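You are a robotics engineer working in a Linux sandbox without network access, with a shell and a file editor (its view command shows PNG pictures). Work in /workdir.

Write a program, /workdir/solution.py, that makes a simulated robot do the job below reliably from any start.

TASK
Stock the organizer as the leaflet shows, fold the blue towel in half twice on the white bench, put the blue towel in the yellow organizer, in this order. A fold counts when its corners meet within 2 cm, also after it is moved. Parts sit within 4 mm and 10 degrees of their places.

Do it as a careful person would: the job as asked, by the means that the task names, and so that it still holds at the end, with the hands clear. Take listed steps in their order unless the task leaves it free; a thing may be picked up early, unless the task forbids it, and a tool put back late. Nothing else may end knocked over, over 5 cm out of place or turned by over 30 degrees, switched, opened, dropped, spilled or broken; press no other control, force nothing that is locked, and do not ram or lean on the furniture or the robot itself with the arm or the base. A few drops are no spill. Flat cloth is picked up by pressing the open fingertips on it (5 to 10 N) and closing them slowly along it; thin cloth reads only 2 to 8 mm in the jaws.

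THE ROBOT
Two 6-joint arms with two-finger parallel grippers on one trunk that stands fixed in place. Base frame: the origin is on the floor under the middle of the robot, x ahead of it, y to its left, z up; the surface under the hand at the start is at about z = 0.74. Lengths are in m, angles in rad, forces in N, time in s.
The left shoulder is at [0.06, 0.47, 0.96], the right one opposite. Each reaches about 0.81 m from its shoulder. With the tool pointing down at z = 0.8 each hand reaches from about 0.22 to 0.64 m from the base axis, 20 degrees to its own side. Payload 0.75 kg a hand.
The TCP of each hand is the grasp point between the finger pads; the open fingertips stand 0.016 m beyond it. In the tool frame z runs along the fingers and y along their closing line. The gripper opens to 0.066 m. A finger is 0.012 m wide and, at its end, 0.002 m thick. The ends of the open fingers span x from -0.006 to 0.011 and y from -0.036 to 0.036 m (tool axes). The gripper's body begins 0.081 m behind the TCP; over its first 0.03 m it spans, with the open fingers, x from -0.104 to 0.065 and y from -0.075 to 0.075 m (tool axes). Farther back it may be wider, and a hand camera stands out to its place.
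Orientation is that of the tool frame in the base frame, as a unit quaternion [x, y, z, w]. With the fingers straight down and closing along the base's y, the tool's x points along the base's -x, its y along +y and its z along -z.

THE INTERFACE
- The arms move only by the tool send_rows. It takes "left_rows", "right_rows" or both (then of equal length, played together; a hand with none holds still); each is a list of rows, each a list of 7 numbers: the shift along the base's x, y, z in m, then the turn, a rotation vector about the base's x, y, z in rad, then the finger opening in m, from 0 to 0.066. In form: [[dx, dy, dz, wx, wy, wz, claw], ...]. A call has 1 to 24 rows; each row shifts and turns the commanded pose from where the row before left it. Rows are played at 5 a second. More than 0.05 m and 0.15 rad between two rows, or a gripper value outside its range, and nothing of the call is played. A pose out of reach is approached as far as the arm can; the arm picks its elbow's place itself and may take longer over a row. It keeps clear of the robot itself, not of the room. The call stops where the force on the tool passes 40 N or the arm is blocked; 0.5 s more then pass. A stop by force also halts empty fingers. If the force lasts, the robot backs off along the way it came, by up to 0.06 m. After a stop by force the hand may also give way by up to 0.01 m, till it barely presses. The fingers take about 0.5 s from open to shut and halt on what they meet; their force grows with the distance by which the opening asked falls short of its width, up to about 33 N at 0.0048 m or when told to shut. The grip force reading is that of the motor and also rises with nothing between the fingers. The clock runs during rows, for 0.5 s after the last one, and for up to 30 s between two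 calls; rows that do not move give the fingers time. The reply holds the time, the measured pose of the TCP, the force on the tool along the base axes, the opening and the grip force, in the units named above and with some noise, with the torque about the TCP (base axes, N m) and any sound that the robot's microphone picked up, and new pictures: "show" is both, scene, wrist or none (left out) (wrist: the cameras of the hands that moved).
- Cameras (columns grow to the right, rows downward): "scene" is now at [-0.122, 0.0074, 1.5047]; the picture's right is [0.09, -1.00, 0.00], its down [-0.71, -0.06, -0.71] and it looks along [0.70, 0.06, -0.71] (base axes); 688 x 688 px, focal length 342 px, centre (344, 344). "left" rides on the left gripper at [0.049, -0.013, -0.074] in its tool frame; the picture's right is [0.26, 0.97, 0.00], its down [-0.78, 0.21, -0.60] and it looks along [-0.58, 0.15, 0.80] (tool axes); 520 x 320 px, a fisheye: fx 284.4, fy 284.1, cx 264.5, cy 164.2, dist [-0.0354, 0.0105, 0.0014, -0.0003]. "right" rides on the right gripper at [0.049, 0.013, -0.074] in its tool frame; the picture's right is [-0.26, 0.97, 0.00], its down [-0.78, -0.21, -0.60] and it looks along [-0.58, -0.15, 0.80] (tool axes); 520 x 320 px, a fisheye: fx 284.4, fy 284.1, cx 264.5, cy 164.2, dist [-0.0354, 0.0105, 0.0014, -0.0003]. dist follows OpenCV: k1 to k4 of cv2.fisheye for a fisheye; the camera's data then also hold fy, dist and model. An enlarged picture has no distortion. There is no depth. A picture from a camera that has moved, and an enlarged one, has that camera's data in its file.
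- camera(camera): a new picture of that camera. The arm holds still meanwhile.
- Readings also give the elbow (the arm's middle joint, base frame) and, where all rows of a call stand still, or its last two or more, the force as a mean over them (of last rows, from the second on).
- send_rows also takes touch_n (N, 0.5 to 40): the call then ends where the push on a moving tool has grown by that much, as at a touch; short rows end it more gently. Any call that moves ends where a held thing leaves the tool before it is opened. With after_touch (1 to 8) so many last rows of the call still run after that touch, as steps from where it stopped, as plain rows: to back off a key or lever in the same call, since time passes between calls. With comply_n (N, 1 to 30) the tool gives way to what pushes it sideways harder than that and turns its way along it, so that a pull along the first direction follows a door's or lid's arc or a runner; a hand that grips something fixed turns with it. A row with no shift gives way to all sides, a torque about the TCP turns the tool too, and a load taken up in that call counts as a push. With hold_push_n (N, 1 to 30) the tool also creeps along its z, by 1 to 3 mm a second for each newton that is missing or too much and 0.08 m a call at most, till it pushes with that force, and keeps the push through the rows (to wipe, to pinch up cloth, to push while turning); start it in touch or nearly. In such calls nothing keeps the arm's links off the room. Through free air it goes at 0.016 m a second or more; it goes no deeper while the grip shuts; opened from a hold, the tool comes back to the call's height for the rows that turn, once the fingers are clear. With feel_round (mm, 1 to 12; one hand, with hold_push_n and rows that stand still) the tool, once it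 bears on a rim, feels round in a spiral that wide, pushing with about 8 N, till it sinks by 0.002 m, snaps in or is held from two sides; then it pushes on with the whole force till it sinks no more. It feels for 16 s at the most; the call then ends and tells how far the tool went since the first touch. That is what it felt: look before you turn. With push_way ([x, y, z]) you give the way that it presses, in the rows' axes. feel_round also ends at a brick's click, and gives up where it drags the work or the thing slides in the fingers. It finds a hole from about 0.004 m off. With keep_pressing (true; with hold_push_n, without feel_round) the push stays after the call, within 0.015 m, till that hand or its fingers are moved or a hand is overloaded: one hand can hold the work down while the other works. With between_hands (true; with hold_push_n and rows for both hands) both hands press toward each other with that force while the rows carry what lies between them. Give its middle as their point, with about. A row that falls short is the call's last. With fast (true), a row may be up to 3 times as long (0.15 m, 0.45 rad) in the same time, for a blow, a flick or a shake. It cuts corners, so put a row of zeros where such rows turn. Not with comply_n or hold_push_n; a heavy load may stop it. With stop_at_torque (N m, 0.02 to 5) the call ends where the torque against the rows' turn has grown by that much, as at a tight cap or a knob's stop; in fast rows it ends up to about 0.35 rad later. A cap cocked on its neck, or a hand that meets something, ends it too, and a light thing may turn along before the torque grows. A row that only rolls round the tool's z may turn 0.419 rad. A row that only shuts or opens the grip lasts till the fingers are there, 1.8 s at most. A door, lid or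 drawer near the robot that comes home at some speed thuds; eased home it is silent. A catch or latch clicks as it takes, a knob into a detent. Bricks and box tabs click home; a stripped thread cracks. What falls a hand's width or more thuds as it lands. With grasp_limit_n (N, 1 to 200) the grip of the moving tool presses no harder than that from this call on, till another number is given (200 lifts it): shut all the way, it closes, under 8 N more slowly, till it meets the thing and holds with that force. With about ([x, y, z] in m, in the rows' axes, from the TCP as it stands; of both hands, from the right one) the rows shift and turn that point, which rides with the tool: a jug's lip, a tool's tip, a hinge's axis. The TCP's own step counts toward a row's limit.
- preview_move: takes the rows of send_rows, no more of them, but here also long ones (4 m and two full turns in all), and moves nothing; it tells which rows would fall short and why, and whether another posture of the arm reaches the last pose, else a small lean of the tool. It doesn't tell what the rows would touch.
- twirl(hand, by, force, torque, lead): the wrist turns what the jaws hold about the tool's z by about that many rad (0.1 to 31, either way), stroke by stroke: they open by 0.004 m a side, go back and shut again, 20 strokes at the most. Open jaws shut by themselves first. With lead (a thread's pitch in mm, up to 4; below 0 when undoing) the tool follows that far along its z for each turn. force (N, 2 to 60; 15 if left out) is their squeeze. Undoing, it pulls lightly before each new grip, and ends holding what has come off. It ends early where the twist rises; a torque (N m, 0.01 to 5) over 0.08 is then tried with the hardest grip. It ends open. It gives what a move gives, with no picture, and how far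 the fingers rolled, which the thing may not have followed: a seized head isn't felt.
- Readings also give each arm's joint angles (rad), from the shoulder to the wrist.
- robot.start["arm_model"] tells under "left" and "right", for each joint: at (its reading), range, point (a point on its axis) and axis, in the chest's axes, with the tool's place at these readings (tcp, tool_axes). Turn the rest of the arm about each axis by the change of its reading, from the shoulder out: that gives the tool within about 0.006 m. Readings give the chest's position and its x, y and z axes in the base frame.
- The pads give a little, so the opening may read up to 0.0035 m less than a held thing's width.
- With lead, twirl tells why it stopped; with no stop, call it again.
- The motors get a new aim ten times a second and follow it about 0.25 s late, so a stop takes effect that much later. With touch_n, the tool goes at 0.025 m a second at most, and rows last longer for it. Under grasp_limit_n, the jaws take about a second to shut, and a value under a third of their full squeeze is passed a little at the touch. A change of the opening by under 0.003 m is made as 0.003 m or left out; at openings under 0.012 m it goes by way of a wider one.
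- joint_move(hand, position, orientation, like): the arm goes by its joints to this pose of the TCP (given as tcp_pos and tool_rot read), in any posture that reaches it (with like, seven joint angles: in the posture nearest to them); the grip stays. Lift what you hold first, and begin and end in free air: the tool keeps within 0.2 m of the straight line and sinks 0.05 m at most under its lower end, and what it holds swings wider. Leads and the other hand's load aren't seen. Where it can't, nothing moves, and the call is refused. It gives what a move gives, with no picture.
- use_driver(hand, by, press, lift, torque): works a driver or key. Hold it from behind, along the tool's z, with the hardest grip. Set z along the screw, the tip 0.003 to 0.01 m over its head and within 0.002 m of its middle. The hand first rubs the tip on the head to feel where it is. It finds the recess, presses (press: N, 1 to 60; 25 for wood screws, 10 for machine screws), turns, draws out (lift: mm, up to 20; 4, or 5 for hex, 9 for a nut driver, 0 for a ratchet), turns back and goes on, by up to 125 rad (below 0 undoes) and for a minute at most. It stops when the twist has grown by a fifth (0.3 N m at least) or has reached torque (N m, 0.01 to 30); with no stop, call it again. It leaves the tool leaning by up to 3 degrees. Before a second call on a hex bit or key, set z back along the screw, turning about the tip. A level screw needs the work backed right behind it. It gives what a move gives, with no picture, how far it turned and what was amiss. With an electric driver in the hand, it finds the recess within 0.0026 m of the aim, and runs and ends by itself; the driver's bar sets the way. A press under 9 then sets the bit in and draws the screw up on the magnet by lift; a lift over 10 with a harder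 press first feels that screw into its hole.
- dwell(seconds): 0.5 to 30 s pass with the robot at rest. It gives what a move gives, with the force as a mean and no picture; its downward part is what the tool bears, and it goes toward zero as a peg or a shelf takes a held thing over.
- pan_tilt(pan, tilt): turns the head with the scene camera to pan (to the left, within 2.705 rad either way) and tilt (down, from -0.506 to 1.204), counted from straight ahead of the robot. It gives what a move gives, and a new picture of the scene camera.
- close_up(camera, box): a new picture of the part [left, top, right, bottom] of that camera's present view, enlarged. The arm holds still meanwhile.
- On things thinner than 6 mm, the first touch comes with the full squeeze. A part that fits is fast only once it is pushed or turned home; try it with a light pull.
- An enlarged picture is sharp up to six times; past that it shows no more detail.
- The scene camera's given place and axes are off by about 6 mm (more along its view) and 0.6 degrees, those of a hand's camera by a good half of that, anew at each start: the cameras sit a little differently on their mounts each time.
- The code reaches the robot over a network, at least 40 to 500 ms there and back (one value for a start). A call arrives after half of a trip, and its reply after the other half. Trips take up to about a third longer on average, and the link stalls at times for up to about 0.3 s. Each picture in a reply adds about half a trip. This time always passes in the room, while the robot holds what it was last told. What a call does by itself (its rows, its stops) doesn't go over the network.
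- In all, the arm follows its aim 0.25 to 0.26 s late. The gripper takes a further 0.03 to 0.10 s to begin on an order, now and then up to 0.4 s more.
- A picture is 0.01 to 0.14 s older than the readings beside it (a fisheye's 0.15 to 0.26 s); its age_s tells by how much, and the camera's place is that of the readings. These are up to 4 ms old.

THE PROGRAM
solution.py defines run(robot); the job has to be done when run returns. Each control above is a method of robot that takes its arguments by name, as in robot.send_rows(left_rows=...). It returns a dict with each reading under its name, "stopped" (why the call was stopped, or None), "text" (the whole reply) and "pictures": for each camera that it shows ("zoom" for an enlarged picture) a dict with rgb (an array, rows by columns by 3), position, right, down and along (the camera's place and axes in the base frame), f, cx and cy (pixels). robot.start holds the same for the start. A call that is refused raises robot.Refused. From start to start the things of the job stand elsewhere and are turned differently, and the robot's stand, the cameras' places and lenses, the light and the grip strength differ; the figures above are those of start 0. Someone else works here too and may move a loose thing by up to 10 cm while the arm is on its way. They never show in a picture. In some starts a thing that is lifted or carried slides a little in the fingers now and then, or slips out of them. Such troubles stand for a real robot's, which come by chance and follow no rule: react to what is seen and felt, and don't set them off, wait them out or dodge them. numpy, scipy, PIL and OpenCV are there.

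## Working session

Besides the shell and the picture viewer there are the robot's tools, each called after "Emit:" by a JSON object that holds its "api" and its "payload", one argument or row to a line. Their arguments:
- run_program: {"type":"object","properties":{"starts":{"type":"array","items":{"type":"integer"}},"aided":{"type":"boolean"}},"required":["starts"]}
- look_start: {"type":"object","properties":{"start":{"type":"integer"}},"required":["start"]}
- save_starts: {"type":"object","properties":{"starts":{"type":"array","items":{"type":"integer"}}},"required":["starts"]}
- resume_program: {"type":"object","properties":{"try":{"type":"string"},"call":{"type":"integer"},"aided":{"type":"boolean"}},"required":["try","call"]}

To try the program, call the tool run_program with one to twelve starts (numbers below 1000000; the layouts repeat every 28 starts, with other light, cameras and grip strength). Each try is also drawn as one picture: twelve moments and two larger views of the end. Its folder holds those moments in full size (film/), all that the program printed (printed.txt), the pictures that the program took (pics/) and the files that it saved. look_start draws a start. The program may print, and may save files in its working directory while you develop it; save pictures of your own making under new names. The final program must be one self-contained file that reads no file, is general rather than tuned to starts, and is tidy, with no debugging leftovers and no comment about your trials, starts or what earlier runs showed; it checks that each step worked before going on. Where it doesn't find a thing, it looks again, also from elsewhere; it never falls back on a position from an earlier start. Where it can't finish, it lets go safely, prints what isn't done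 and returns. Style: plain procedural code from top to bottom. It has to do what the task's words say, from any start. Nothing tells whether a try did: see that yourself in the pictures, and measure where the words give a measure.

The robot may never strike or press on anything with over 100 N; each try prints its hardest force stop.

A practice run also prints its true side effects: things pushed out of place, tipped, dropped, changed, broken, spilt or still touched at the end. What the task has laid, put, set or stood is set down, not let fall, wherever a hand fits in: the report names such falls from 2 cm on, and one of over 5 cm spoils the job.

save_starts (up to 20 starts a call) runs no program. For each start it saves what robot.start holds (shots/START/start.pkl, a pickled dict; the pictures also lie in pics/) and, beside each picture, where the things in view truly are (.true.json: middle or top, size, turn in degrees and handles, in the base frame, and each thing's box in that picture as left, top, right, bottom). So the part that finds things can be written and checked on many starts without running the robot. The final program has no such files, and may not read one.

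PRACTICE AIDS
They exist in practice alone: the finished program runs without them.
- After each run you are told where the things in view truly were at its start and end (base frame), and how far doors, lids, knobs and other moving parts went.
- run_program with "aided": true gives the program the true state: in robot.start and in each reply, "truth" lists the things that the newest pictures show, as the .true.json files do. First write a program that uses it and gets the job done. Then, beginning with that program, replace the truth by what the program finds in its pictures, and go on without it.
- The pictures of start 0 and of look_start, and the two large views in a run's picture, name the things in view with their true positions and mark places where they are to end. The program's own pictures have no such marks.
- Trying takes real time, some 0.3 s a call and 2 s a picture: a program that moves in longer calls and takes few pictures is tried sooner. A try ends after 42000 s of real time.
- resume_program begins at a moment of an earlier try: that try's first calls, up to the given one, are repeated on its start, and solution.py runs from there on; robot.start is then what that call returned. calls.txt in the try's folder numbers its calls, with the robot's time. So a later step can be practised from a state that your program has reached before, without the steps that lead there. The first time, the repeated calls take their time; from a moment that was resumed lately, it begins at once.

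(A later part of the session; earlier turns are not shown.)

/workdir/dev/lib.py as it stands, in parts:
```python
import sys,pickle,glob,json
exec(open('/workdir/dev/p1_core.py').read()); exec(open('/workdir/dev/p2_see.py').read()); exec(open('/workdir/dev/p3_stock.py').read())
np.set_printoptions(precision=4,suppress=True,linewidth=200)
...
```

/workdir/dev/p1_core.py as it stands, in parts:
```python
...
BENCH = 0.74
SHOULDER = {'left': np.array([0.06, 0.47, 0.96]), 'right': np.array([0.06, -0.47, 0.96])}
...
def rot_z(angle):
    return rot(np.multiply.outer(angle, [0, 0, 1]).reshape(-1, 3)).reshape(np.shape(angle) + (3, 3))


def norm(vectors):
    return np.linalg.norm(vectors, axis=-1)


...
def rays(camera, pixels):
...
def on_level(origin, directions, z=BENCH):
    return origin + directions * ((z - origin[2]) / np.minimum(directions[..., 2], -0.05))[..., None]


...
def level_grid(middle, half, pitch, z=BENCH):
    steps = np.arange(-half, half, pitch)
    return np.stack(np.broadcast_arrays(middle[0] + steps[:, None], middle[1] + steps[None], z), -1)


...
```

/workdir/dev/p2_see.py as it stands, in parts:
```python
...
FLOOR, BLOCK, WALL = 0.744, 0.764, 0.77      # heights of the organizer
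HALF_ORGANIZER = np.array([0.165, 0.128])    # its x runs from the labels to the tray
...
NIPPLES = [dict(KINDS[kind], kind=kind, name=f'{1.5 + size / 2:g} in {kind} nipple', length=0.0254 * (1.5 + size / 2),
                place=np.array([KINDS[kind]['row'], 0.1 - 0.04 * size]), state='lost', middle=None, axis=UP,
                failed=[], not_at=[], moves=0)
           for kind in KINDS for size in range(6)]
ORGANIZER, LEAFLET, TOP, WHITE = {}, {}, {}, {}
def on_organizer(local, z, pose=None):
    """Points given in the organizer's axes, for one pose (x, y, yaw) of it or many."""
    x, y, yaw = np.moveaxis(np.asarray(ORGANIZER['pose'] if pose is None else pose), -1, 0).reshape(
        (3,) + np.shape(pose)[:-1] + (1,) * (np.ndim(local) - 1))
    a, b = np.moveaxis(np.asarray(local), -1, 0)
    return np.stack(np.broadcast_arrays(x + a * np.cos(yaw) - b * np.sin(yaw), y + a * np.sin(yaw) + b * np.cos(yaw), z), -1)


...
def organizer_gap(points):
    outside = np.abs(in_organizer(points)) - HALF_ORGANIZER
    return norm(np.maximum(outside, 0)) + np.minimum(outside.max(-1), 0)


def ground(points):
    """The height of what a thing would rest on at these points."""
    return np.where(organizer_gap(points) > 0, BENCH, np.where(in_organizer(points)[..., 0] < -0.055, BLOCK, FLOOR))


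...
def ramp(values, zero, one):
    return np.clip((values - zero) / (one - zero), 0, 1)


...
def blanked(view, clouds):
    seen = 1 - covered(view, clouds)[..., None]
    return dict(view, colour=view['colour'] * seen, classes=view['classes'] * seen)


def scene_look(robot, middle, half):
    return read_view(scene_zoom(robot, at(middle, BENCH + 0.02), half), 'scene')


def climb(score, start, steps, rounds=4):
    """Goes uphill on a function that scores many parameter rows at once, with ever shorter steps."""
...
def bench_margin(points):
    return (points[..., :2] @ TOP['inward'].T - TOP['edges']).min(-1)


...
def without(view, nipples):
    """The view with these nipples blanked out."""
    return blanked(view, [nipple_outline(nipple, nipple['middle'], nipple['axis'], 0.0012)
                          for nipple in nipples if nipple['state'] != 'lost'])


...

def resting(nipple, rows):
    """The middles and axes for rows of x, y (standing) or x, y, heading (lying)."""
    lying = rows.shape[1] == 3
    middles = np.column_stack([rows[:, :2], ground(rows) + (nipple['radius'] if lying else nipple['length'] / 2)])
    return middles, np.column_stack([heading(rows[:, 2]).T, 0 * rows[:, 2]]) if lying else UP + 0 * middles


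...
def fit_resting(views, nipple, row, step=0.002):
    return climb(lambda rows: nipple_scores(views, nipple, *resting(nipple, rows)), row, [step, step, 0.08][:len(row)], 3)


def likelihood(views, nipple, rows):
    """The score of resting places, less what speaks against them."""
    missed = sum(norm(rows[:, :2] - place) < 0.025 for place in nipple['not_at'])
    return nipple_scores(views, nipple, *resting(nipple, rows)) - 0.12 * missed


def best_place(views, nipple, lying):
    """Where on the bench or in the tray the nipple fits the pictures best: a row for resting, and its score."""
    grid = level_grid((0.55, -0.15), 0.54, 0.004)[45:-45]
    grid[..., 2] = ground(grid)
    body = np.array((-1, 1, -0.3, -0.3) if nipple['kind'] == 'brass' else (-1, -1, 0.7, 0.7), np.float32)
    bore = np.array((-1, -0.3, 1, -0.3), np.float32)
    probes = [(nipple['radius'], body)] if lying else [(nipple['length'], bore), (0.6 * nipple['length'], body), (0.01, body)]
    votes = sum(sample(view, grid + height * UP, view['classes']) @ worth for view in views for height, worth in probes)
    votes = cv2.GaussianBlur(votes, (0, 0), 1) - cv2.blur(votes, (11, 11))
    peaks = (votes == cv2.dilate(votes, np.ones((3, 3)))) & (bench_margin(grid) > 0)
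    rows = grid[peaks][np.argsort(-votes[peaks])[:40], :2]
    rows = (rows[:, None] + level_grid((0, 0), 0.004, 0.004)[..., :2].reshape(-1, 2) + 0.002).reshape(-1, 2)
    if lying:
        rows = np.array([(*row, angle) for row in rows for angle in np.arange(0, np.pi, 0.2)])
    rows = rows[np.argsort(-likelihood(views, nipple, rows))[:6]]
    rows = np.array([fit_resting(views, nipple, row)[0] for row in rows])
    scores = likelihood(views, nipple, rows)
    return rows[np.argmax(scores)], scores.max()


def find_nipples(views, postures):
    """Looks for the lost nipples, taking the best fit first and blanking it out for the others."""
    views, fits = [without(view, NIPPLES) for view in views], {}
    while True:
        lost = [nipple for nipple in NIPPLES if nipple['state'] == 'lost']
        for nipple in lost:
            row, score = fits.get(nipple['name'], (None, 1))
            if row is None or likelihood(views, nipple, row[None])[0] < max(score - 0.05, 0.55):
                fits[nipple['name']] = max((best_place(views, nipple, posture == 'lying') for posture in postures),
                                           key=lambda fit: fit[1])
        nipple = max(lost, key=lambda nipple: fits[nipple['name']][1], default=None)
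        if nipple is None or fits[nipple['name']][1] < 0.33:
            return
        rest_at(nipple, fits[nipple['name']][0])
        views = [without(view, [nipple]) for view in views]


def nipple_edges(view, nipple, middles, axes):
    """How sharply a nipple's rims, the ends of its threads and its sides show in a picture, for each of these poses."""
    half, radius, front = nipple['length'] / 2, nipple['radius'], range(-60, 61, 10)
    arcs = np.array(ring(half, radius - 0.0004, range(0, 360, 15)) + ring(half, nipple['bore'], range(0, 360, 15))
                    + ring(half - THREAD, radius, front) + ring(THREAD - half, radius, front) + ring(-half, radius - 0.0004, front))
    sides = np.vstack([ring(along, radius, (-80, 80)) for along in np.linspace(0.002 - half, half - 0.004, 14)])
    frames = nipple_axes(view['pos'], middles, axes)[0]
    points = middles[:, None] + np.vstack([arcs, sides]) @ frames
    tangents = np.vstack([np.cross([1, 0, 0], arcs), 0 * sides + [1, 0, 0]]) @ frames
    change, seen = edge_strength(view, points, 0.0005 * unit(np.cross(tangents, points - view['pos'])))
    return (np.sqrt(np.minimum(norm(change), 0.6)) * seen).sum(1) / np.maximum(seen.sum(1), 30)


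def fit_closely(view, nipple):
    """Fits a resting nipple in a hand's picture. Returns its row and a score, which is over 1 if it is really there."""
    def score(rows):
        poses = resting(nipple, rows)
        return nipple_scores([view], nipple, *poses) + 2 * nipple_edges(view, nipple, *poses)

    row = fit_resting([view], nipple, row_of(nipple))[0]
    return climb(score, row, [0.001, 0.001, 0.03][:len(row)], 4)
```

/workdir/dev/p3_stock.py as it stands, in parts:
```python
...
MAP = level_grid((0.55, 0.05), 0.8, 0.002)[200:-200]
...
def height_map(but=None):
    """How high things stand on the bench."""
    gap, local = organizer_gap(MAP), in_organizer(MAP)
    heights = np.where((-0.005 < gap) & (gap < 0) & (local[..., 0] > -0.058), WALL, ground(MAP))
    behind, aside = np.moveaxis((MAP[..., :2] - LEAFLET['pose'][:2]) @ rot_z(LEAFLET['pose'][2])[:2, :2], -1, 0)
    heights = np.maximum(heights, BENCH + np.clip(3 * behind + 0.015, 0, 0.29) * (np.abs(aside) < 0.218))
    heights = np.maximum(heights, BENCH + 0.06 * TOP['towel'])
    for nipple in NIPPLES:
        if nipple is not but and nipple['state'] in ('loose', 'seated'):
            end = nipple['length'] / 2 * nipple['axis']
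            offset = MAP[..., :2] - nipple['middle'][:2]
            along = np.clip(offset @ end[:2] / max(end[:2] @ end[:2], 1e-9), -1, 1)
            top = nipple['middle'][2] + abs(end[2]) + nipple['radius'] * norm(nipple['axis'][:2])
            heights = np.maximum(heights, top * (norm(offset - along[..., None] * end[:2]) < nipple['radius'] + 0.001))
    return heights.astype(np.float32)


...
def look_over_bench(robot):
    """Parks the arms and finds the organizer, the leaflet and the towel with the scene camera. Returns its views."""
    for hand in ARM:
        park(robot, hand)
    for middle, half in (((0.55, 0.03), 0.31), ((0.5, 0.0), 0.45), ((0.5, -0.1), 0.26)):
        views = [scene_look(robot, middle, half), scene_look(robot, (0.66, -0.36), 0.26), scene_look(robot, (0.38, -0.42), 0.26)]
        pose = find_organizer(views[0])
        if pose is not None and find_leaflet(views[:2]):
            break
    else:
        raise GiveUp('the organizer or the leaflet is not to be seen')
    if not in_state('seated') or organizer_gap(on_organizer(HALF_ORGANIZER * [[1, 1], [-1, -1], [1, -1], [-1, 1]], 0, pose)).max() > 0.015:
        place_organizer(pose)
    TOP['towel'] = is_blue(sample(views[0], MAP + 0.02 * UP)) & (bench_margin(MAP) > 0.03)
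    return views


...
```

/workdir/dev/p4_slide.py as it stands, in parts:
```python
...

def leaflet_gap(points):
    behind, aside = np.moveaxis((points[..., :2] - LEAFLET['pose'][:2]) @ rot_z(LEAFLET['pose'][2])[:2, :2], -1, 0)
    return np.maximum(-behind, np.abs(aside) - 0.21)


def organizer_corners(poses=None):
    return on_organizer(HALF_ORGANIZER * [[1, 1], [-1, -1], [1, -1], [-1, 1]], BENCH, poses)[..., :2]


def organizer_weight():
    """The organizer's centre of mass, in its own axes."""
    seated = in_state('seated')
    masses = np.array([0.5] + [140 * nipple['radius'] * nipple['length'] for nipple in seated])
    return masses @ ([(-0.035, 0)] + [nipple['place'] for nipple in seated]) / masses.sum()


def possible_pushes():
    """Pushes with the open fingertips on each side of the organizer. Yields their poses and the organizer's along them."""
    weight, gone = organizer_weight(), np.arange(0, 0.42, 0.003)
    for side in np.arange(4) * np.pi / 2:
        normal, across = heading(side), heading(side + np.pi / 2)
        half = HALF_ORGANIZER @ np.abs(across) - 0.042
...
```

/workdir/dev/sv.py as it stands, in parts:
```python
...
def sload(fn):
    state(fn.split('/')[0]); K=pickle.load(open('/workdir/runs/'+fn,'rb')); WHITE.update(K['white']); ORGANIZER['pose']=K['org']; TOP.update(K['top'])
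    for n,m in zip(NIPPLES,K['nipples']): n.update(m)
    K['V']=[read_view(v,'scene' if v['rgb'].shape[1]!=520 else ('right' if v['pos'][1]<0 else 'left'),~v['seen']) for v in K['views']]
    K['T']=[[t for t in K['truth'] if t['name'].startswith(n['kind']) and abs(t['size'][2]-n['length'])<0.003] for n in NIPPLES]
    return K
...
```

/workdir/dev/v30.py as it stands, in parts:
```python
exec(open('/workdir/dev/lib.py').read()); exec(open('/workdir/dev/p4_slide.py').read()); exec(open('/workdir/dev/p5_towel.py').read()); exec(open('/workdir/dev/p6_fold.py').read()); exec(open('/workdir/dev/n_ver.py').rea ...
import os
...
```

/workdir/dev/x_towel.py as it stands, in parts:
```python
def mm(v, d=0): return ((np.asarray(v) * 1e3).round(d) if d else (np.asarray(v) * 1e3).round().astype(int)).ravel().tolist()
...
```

View /workdir/view/a.png

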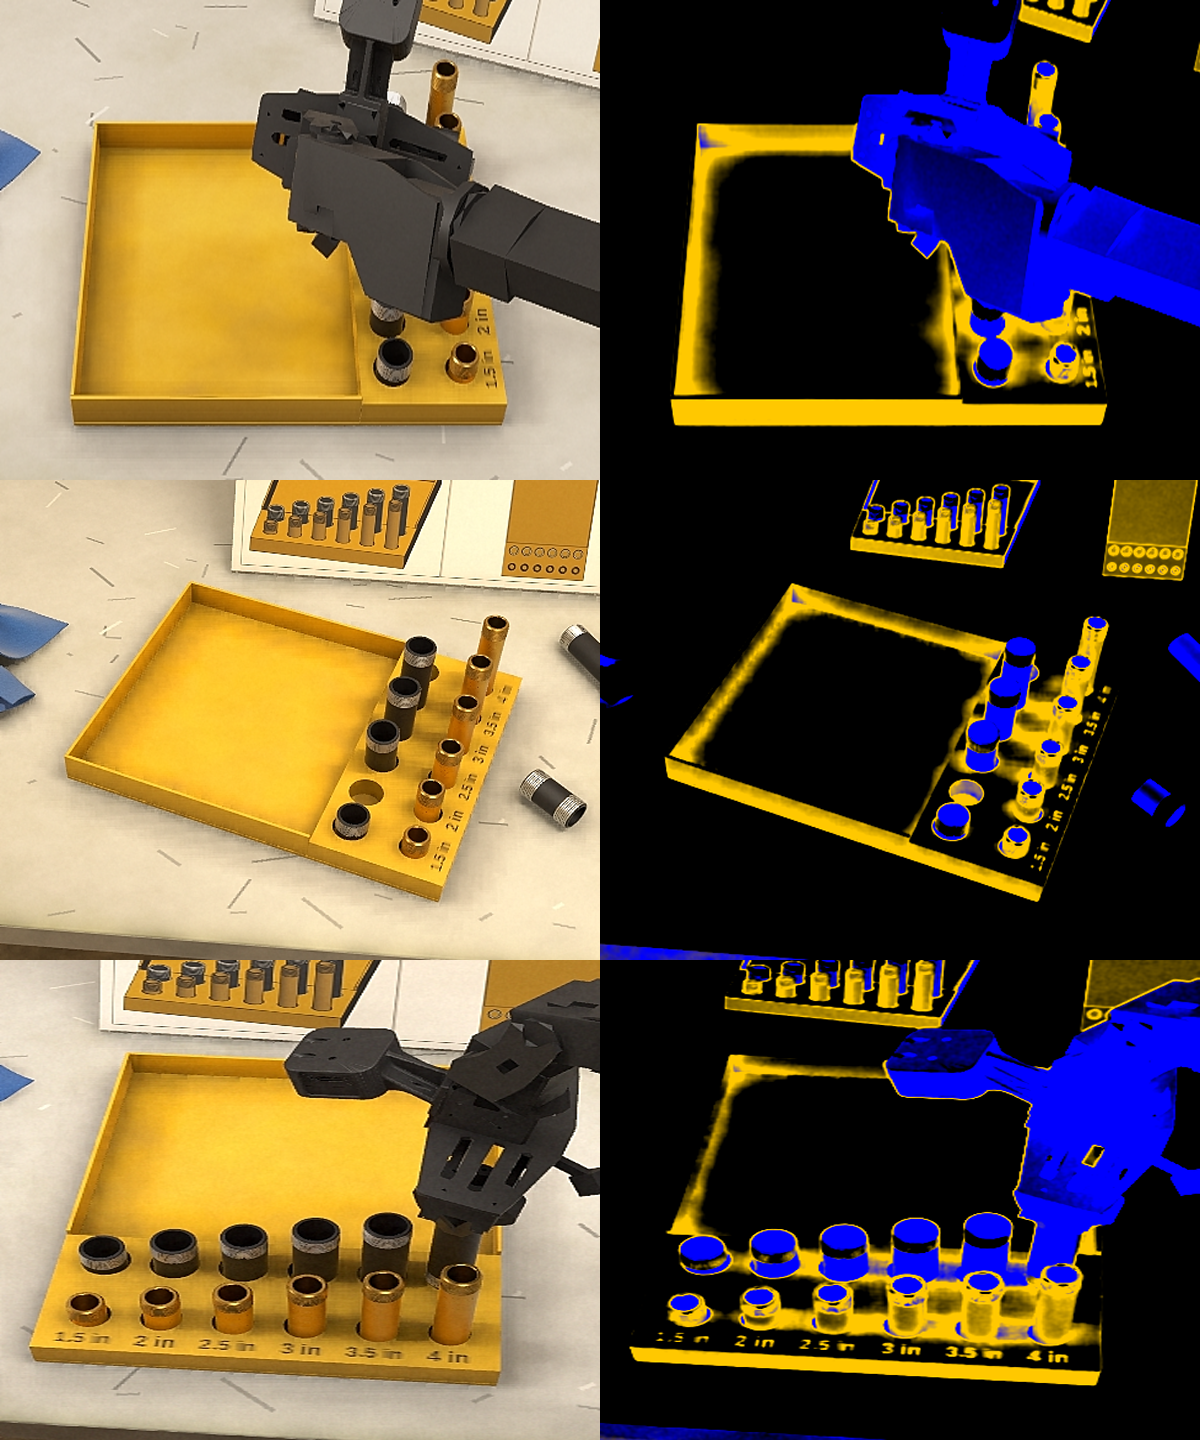

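```bash
cd /workdir; cp dev/p2_see.py dev/old_p2_114.py; cp dev/p3_stock.py dev/old_p3_114.py
python3 - <<'EOF'
import re
p2=open('dev/p2_see.py').read(); p3=open('dev/p3_stock.py').read(); p4=open('dev/p4_slide.py').read()
def rep(s,a,b):
    assert s.count(a)==1,(s.count(a),a); return s.replace(a,b)
# helpers move to p2
p4=rep(p4,'''def leaflet_gap(points):
    behind, aside = np.moveaxis((points[..., :2] - LEAFLET['pose'][:2]) @ rot_z(LEAFLET['pose'][2])[:2, :2], -1, 0)
    return np.maximum(-behind, np.abs(aside) - 0.21)


def organizer_corners(poses=None):
    return on_organizer(HALF_ORGANIZER * [[1, 1], [-1, -1], [1, -1], [-1, 1]], BENCH, poses)[..., :2]


''','')
p2=rep(p2,'''def ground(points):''','''def organizer_corners(poses=None):
    return on_organizer(HALF_ORGANIZER * [[1, 1], [-1, -1], [1, -1], [-1, 1]], BENCH, poses)[..., :2]


def at_leaflet(points):
    """How far points lie behind the leaflet's lower edge, and how far to the side of its middle."""
    behind, aside = np.moveaxis((points[..., :2] - LEAFLET['pose'][:2]) @ rot_z(LEAFLET['pose'][2])[:2, :2], -1, 0)
    return behind, np.abs(aside)


def leaflet_gap(points):
    behind, aside = at_leaflet(points)
    return np.maximum(-behind, aside - 0.21)


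def ground(points):''')
p2=rep(p2,'''def scene_look(robot, middle, half):''','''def bench_only(view):
    """The view without the leaflet and what lies beyond the bench, the organizer's bright faces counting as pale."""
    places = on_level(view['pos'], rays(view, np.stack(np.meshgrid(*map(np.arange, view['rgb'].shape[1::-1])), -1)))
    behind, aside = at_leaflet(places)
    seen = ((bench_margin(places) > 0) & ((behind < 0) | (aside > 0.215 + 0.6 * behind)))[..., None]
    bright = view['classes'][..., 1] * ramp(view['colour'][..., 0], 0.8, 0.95) * (organizer_gap(places) < 0.03)
    return dict(view, colour=view['colour'] * seen, classes=(view['classes'] + bright[..., None] * np.float32([1, -1, 0, 0])) * seen)


def scene_look(robot, middle, half):''')
p2=rep(p2,"& (bench_margin(grid) > 0)\n    rows = grid","& (bench_margin(grid) > 0)\n    peaks &= np.minimum(*(norm(grid - shoulder) for shoulder in SHOULDER.values())) < 0.8\n    rows = grid")
p3=rep(p3,'''    behind, aside = np.moveaxis((MAP[..., :2] - LEAFLET['pose'][:2]) @ rot_z(LEAFLET['pose'][2])[:2, :2], -1, 0)
    heights = np.maximum(heights, BENCH + np.clip(3 * behind + 0.015, 0, 0.29) * (np.abs(aside) < 0.218))''','''    behind, aside = at_leaflet(MAP)
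    heights = np.maximum(heights, BENCH + np.clip(3 * behind + 0.015, 0, 0.29) * (aside < 0.218))''')
p3=rep(p3,"organizer_gap(on_organizer(HALF_ORGANIZER * [[1, 1], [-1, -1], [1, -1], [-1, 1]], 0, pose)).max()","organizer_gap(organizer_corners(pose)).max()")
open('dev/p2_see.py','w').write(p2); open('dev/p3_stock.py','w').write(p3); open('dev/p4_slide.py','w').write(p4)
EOF
cat > dev/v34.py <<'EOF'
exec(open('/workdir/dev/sv.py').read())
import time
for fn in sys.argv[1:]:
    K=sload(fn); lost=[k for k,n in enumerate(NIPPLES) if n['state']=='lost']
    V=[without(bench_only(v),NIPPLES) for v in K['V']]
    known=[np.vstack([on_organizer((HALF_ORGANIZER+0.004)*[[1,1],[-1,-1],[1,-1],[-1,1]],z) for z in (BENCH,WALL)]),np.vstack([MAP[TOP['towel']]+[0,y,z] for y,z in ((0.012,0),(-0.012,0),(0,0.03))])]
    for k in lost:
        n=NIPPLES[k]; n['not_at']=[]; T=K['T'][k][0]; print(fn,n['name'],'true',mm(T['centre']),round(T['tilt']))
        for name,W in (('bare',[blanked(v,known) for v in V]),('all',V)):
            for lying in (0,1):
                t0=time.time(); row,s=best_place(W,n,lying); P=resting(n,row[None])
                e=[climb(lambda rows:nipple_edges(v,n,*resting(n,rows)),row,[0.001,0.001,0.03][:len(row)],2)[1] for v in W]
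                print('   ',name,lying,mm(row),'%.2f'%s,np.round(e,2),'%.1fs'%(time.time()-t0),'<-- TRUE' if norm(row[:2]-T['centre'][:2])<0.02 else '')
EOF
python3 dev/v34.py 024_start3/s015.pkl 024_start4/s005.pkl 024_start4/s016.pkl 024_start4/s024.pkl 024_start9/s054.pkl 024_start9/s055.pkl
```

```text
024_start3/s015.pkl 3.5 in brass nipple true [559, -346, 751] 90
    bare 0 [340, -292] 0.21 [0.   0.08 0.08] 0.1s 
    bare 1 [565, -349, 260] 0.83 [0.   0.46 0.47] 0.1s <-- TRUE
    all 0 [325, 13] 0.45 [0.27 0.   0.  ] 0.1s 
    all 1 [574, 130, 3020] 0.41 [0.2 0.  0. ] 0.1s 
024_start4/s005.pkl 2 in brass nipple true [492, -514, 751] 90
    bare 0 [489, -340] 0.21 [0.   0.14 0.14] 0.1s 
    bare 1 [488, -516, 2060] 0.83 [0.   0.5  0.47] 0.1s <-- TRUE
    all 0 [489, -340] 0.21 [0.   0.14 0.14] 0.1s 
    all 1 [629, -134, 1520] 0.61 [0.16 0.16 0.  ] 0.1s 
024_start4/s005.pkl 2.5 in brass nipple true [470, -574, 751] 90
    bare 0 [436, -418] 0.21 [0.   0.19 0.16] 0.1s 
    bare 1 [491, -522, 2060] 0.72 [0.   0.49 0.46] 0.1s 
    all 0 [436, -418] 0.21 [0.   0.19 0.16] 0.1s 
    all 1 [623, -110, 1700] 0.56 [0.17 0.23 0.  ] 0.1s 
024_start4/s016.pkl 2 in brass nipple true [492, -514, 751] 90
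    bare 0 [375, -254] 0.85 [0.   0.64 0.62] 0.1s 
    bare 1 [488, -516, 2060] 0.83 [0.   0.51 0.48] 0.1s <-- TRUE
    all 0 [392, -264] 0.77 [0.06 0.39 0.39] 0.1s 
    all 1 [488, -516, 2060] 0.83 [0.   0.51 0.48] 0.1s <-- TRUE
024_start4/s016.pkl 4 in brass nipple true [355, -243, 795] 0
    bare 0 [336, -234] 0.88 [0.   0.72 0.68] 0.1s 
    bare 1 [459, -592, 1180] 0.70 [0.   0.55 0.46] 0.1s 
    all 0 [336, -234] 0.72 [0.22 0.59 0.46] 0.1s 
    all 1 [626, -161, 1460] 0.57 [0.19 0.18 0.24] 0.1s 
024_start4/s024.pkl 2.5 in brass nipple true [464, -571, 751] 90
    bare 0 [365, -249] 0.84 [0.   0.67 0.64 0.  ] 0.1s 
    bare 1 [449, -592, 1000] 0.35 [0.   0.   0.26 0.  ] 0.1s 
    all 0 [365, -249] 0.53 [0.14 0.48 0.45 0.17] 0.1s 
    all 1 [628, -136, 1520] 0.55 [0.16 0.16 0.   0.  ] 0.1s 
024_start9/s054.pkl 4 in black nipple true [676, -272, 753] 90
    bare 0 [603, -222] 0.25 [0.2  0.19 0.2 ] 0.1s 
    bare 1 [672, -265, 540] 0.63 [0.49 0.55 0.53] 0.1s <-- TRUE
    all 0 [603, -222] 0.25 [0.2  0.19 0.2 ] 0.1s 
    all 1 [672, -265, 540] 0.63 [0.49 0.55 0.53] 0.1s <-- TRUE
024_start9/s055.pkl 4 in black nipple true [676, -272, 753] 90
    bare 0 [569, -242] 0.25 [0.15 0.18 0.19 0.  ] 0.1s 
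    bare 1 [672, -265, 540] 0.58 [0.49 0.55 0.53 0.11] 0.2s <-- TRUE
    all 0 [569, -242] 0.25 [0.15 0.18 0.19 0.  ] 0.1s 
    all 1 [672, -265, 540] 0.58 [0.49 0.55 0.53 0.11] 0.2s <-- TRUE
```

```bash
cd /workdir; python3 - <<'EOF'
p2=open('dev/p2_see.py').read(); p3=open('dev/p3_stock.py').read()
def rep(s,a,b):
    assert s.count(a)==1,(s.count(a),a); return s.replace(a,b)
def between(s,a,b,new):
    i=s.index(a); j=s.index(b,i); return s[:i]+new+s[j:]
p2=between(p2,'def bench_only(view):','def scene_look','''def bench_only(view):
    """The view with the leaflet and what lies beyond the bench faded out, and the organizer's bright faces counting as pale."""
    places = on_level(view['pos'], rays(view, np.stack(np.meshgrid(*map(np.arange, view['rgb'].shape[1::-1])), -1)))
    behind, aside = at_leaflet(places)
    beyond = (bench_margin(places) < -0.003) | ((behind > 0) & (aside < 0.215 + 0.6 * behind))
    bright = view['classes'][..., 1] * ramp(view['colour'][..., 0], 0.8, 0.95) * (organizer_gap(places) < 0.03)
    classes = view['classes'] + bright[..., None] * np.float32([1, -1, 0, 0])
    return dict(view, classes=np.where(beyond[..., None], view['colour'][..., 3:] * np.float32([0.2, 0, 0, 0]), classes))


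''')
edges=p2[p2.index('def nipple_edges'):p2.index('def fit_closely')]
p2=p2.replace(edges,'')
p2=rep(p2,'def resting(nipple, rows):',edges+'def resting(nipple, rows):')
p2=between(p2,"    rows = grid[peaks][np.argsort(-votes[peaks])[:40], :2]",'def find_nipples','''    places = grid[peaks][np.argsort(-votes[peaks])[:70], None, :2] + level_grid((0.002, 0.002), 0.004, 0.004)[..., :2].reshape(-1, 2)
    if lying:
        places = np.array([[(*row, angle) for row in rows for angle in np.arange(0, np.pi, 0.2)] for rows in places])
    rough = likelihood(views, nipple, np.vstack(places)).reshape(places.shape[:2])
    best = (places[0, 0], 0)
    for k in np.argsort(-rough.max(1))[:30]:
        if rough[k].max() > best[1] - 0.12:
            row = fit_resting(views, nipple, places[k, np.argmax(rough[k])])[0]
            score = likelihood(views, nipple, row[None])[0]
            if score > max(best[1], 0.33):
                best = max(best, (row, score + min(sharpness(views, nipple, row) - 0.6, 0)), key=lambda fit: fit[1])
    return best


''')
p2=rep(p2,'def best_place(views','''def sharpness(views, nipple, row):
    """How sharply the nipple's edges show near a resting place, in the view that shows them best."""
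    return max(climb(lambda rows: nipple_edges(view, nipple, *resting(nipple, rows)), row, [0.001, 0.001, 0.03][:len(row)], 2)[1]
               for view in views)


def best_place(views''')
open('dev/p2_see.py','w').write(p2)
EOF
python3 dev/v34.py 024_start3/s015.pkl 024_start4/s005.pkl 024_start4/s016.pkl 024_start4/s024.pkl 024_start9/s054.pkl; ls cache | head -80 | tr '\n' ' '
```

```text
024_start3/s015.pkl 3.5 in brass nipple true [559, -346, 751] 90
    bare 0 [572, -284] 0.00 [0.05 0.1  0.2 ] 0.2s 
    bare 1 [565, -349, 260] 0.70 [0.   0.46 0.47] 0.1s <-- TRUE
    all 0 [329, 49] 0.14 [0.27 0.   0.  ] 0.2s 
    all 1 [565, -349, 260] 0.70 [0.   0.46 0.47] 0.2s <-- TRUE
024_start4/s005.pkl 2 in brass nipple true [492, -514, 751] 90
    bare 0 [476, -508] 0.00 [0.   0.26 0.26] 0.1s <-- TRUE
    bare 1 [488, -516, 2060] 0.73 [0.   0.5  0.47] 0.1s <-- TRUE
    all 0 [364, -184] 0.00 [0.24 0.25 0.24] 0.2s 
    all 1 [488, -516, 2060] 0.73 [0.   0.5  0.47] 0.3s <-- TRUE
024_start4/s005.pkl 2.5 in brass nipple true [470, -574, 751] 90
    bare 0 [480, -516] 0.00 [0.   0.27 0.25] 0.1s 
    bare 1 [491, -522, 2060] 0.61 [0.   0.49 0.46] 0.1s 
    all 0 [624, -196] 0.00 [0.24 0.26 0.24] 0.2s 
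    all 1 [491, -522, 2060] 0.61 [0.   0.49 0.46] 0.3s 
024_start4/s016.pkl 2 in brass nipple true [492, -514, 751] 90
    bare 0 [375, -254] 0.85 [0.   0.64 0.62] 0.0s 
    bare 1 [488, -516, 2060] 0.75 [0.   0.51 0.48] 0.1s <-- TRUE
    all 0 [374, -255] 0.62 [0.1  0.45 0.44] 0.1s 
    all 1 [488, -516, 2060] 0.75 [0.   0.51 0.48] 0.1s <-- TRUE
024_start4/s016.pkl 4 in brass nipple true [355, -243, 795] 0
    bare 0 [336, -234] 0.88 [0.   0.72 0.68] 0.0s 
    bare 1 [452, -601, 1120] 0.31 [0.   0.54 0.24] 0.2s 
    all 0 [336, -234] 0.72 [0.22 0.59 0.46] 0.0s 
    all 1 [342, -211, 1820] 0.32 [0.1  0.29 0.29] 0.5s 
024_start4/s024.pkl 2.5 in brass nipple true [464, -571, 751] 90
    bare 0 [365, -249] 0.84 [0.   0.67 0.64 0.  ] 0.1s 
    bare 1 [460, -544, 0] 0.00 [0.   0.22 0.21 0.  ] 0.4s 
    all 0 [365, -249] 0.41 [0.14 0.48 0.45 0.17] 0.1s 
    all 1 [631, -122, 1580] 0.26 [0.21 0.25 0.   0.  ] 0.7s 
024_start9/s054.pkl 4 in black nipple true [676, -272, 753] 90
    bare 0 [564, -172] 0.00 [0.08 0.1  0.08] 0.1s 
    bare 1 [672, -265, 540] 0.58 [0.49 0.55 0.53] 0.1s <-- TRUE
    all 0 [604, -152] 0.00 [0.11 0.12 0.09] 0.1s 
    all 1 [672, -265, 540] 0.58 [0.49 0.55 0.53] 0.1s <-- TRUE
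c2.pkl cal0.pkl cal1.pkl cal13.pkl cal2.pkl cal21.pkl cal23.pkl cal3.pkl cal4.pkl cal6.pkl cal7.pkl cal8.pkl cal9.pkl f1mid.pkl f1one.pkl f1three.pkl f1two.pkl layouts.pkl mid.log old one.log three.log truth0.pkl truth1.pkl truth13.pkl truth2.pkl truth21.pkl truth23.pkl truth3.pkl truth4.pkl truth6.pkl truth7.pkl truth8.pkl truth9.pkl two.log wide0.pkl wide1.pkl wide7.pkl 
```

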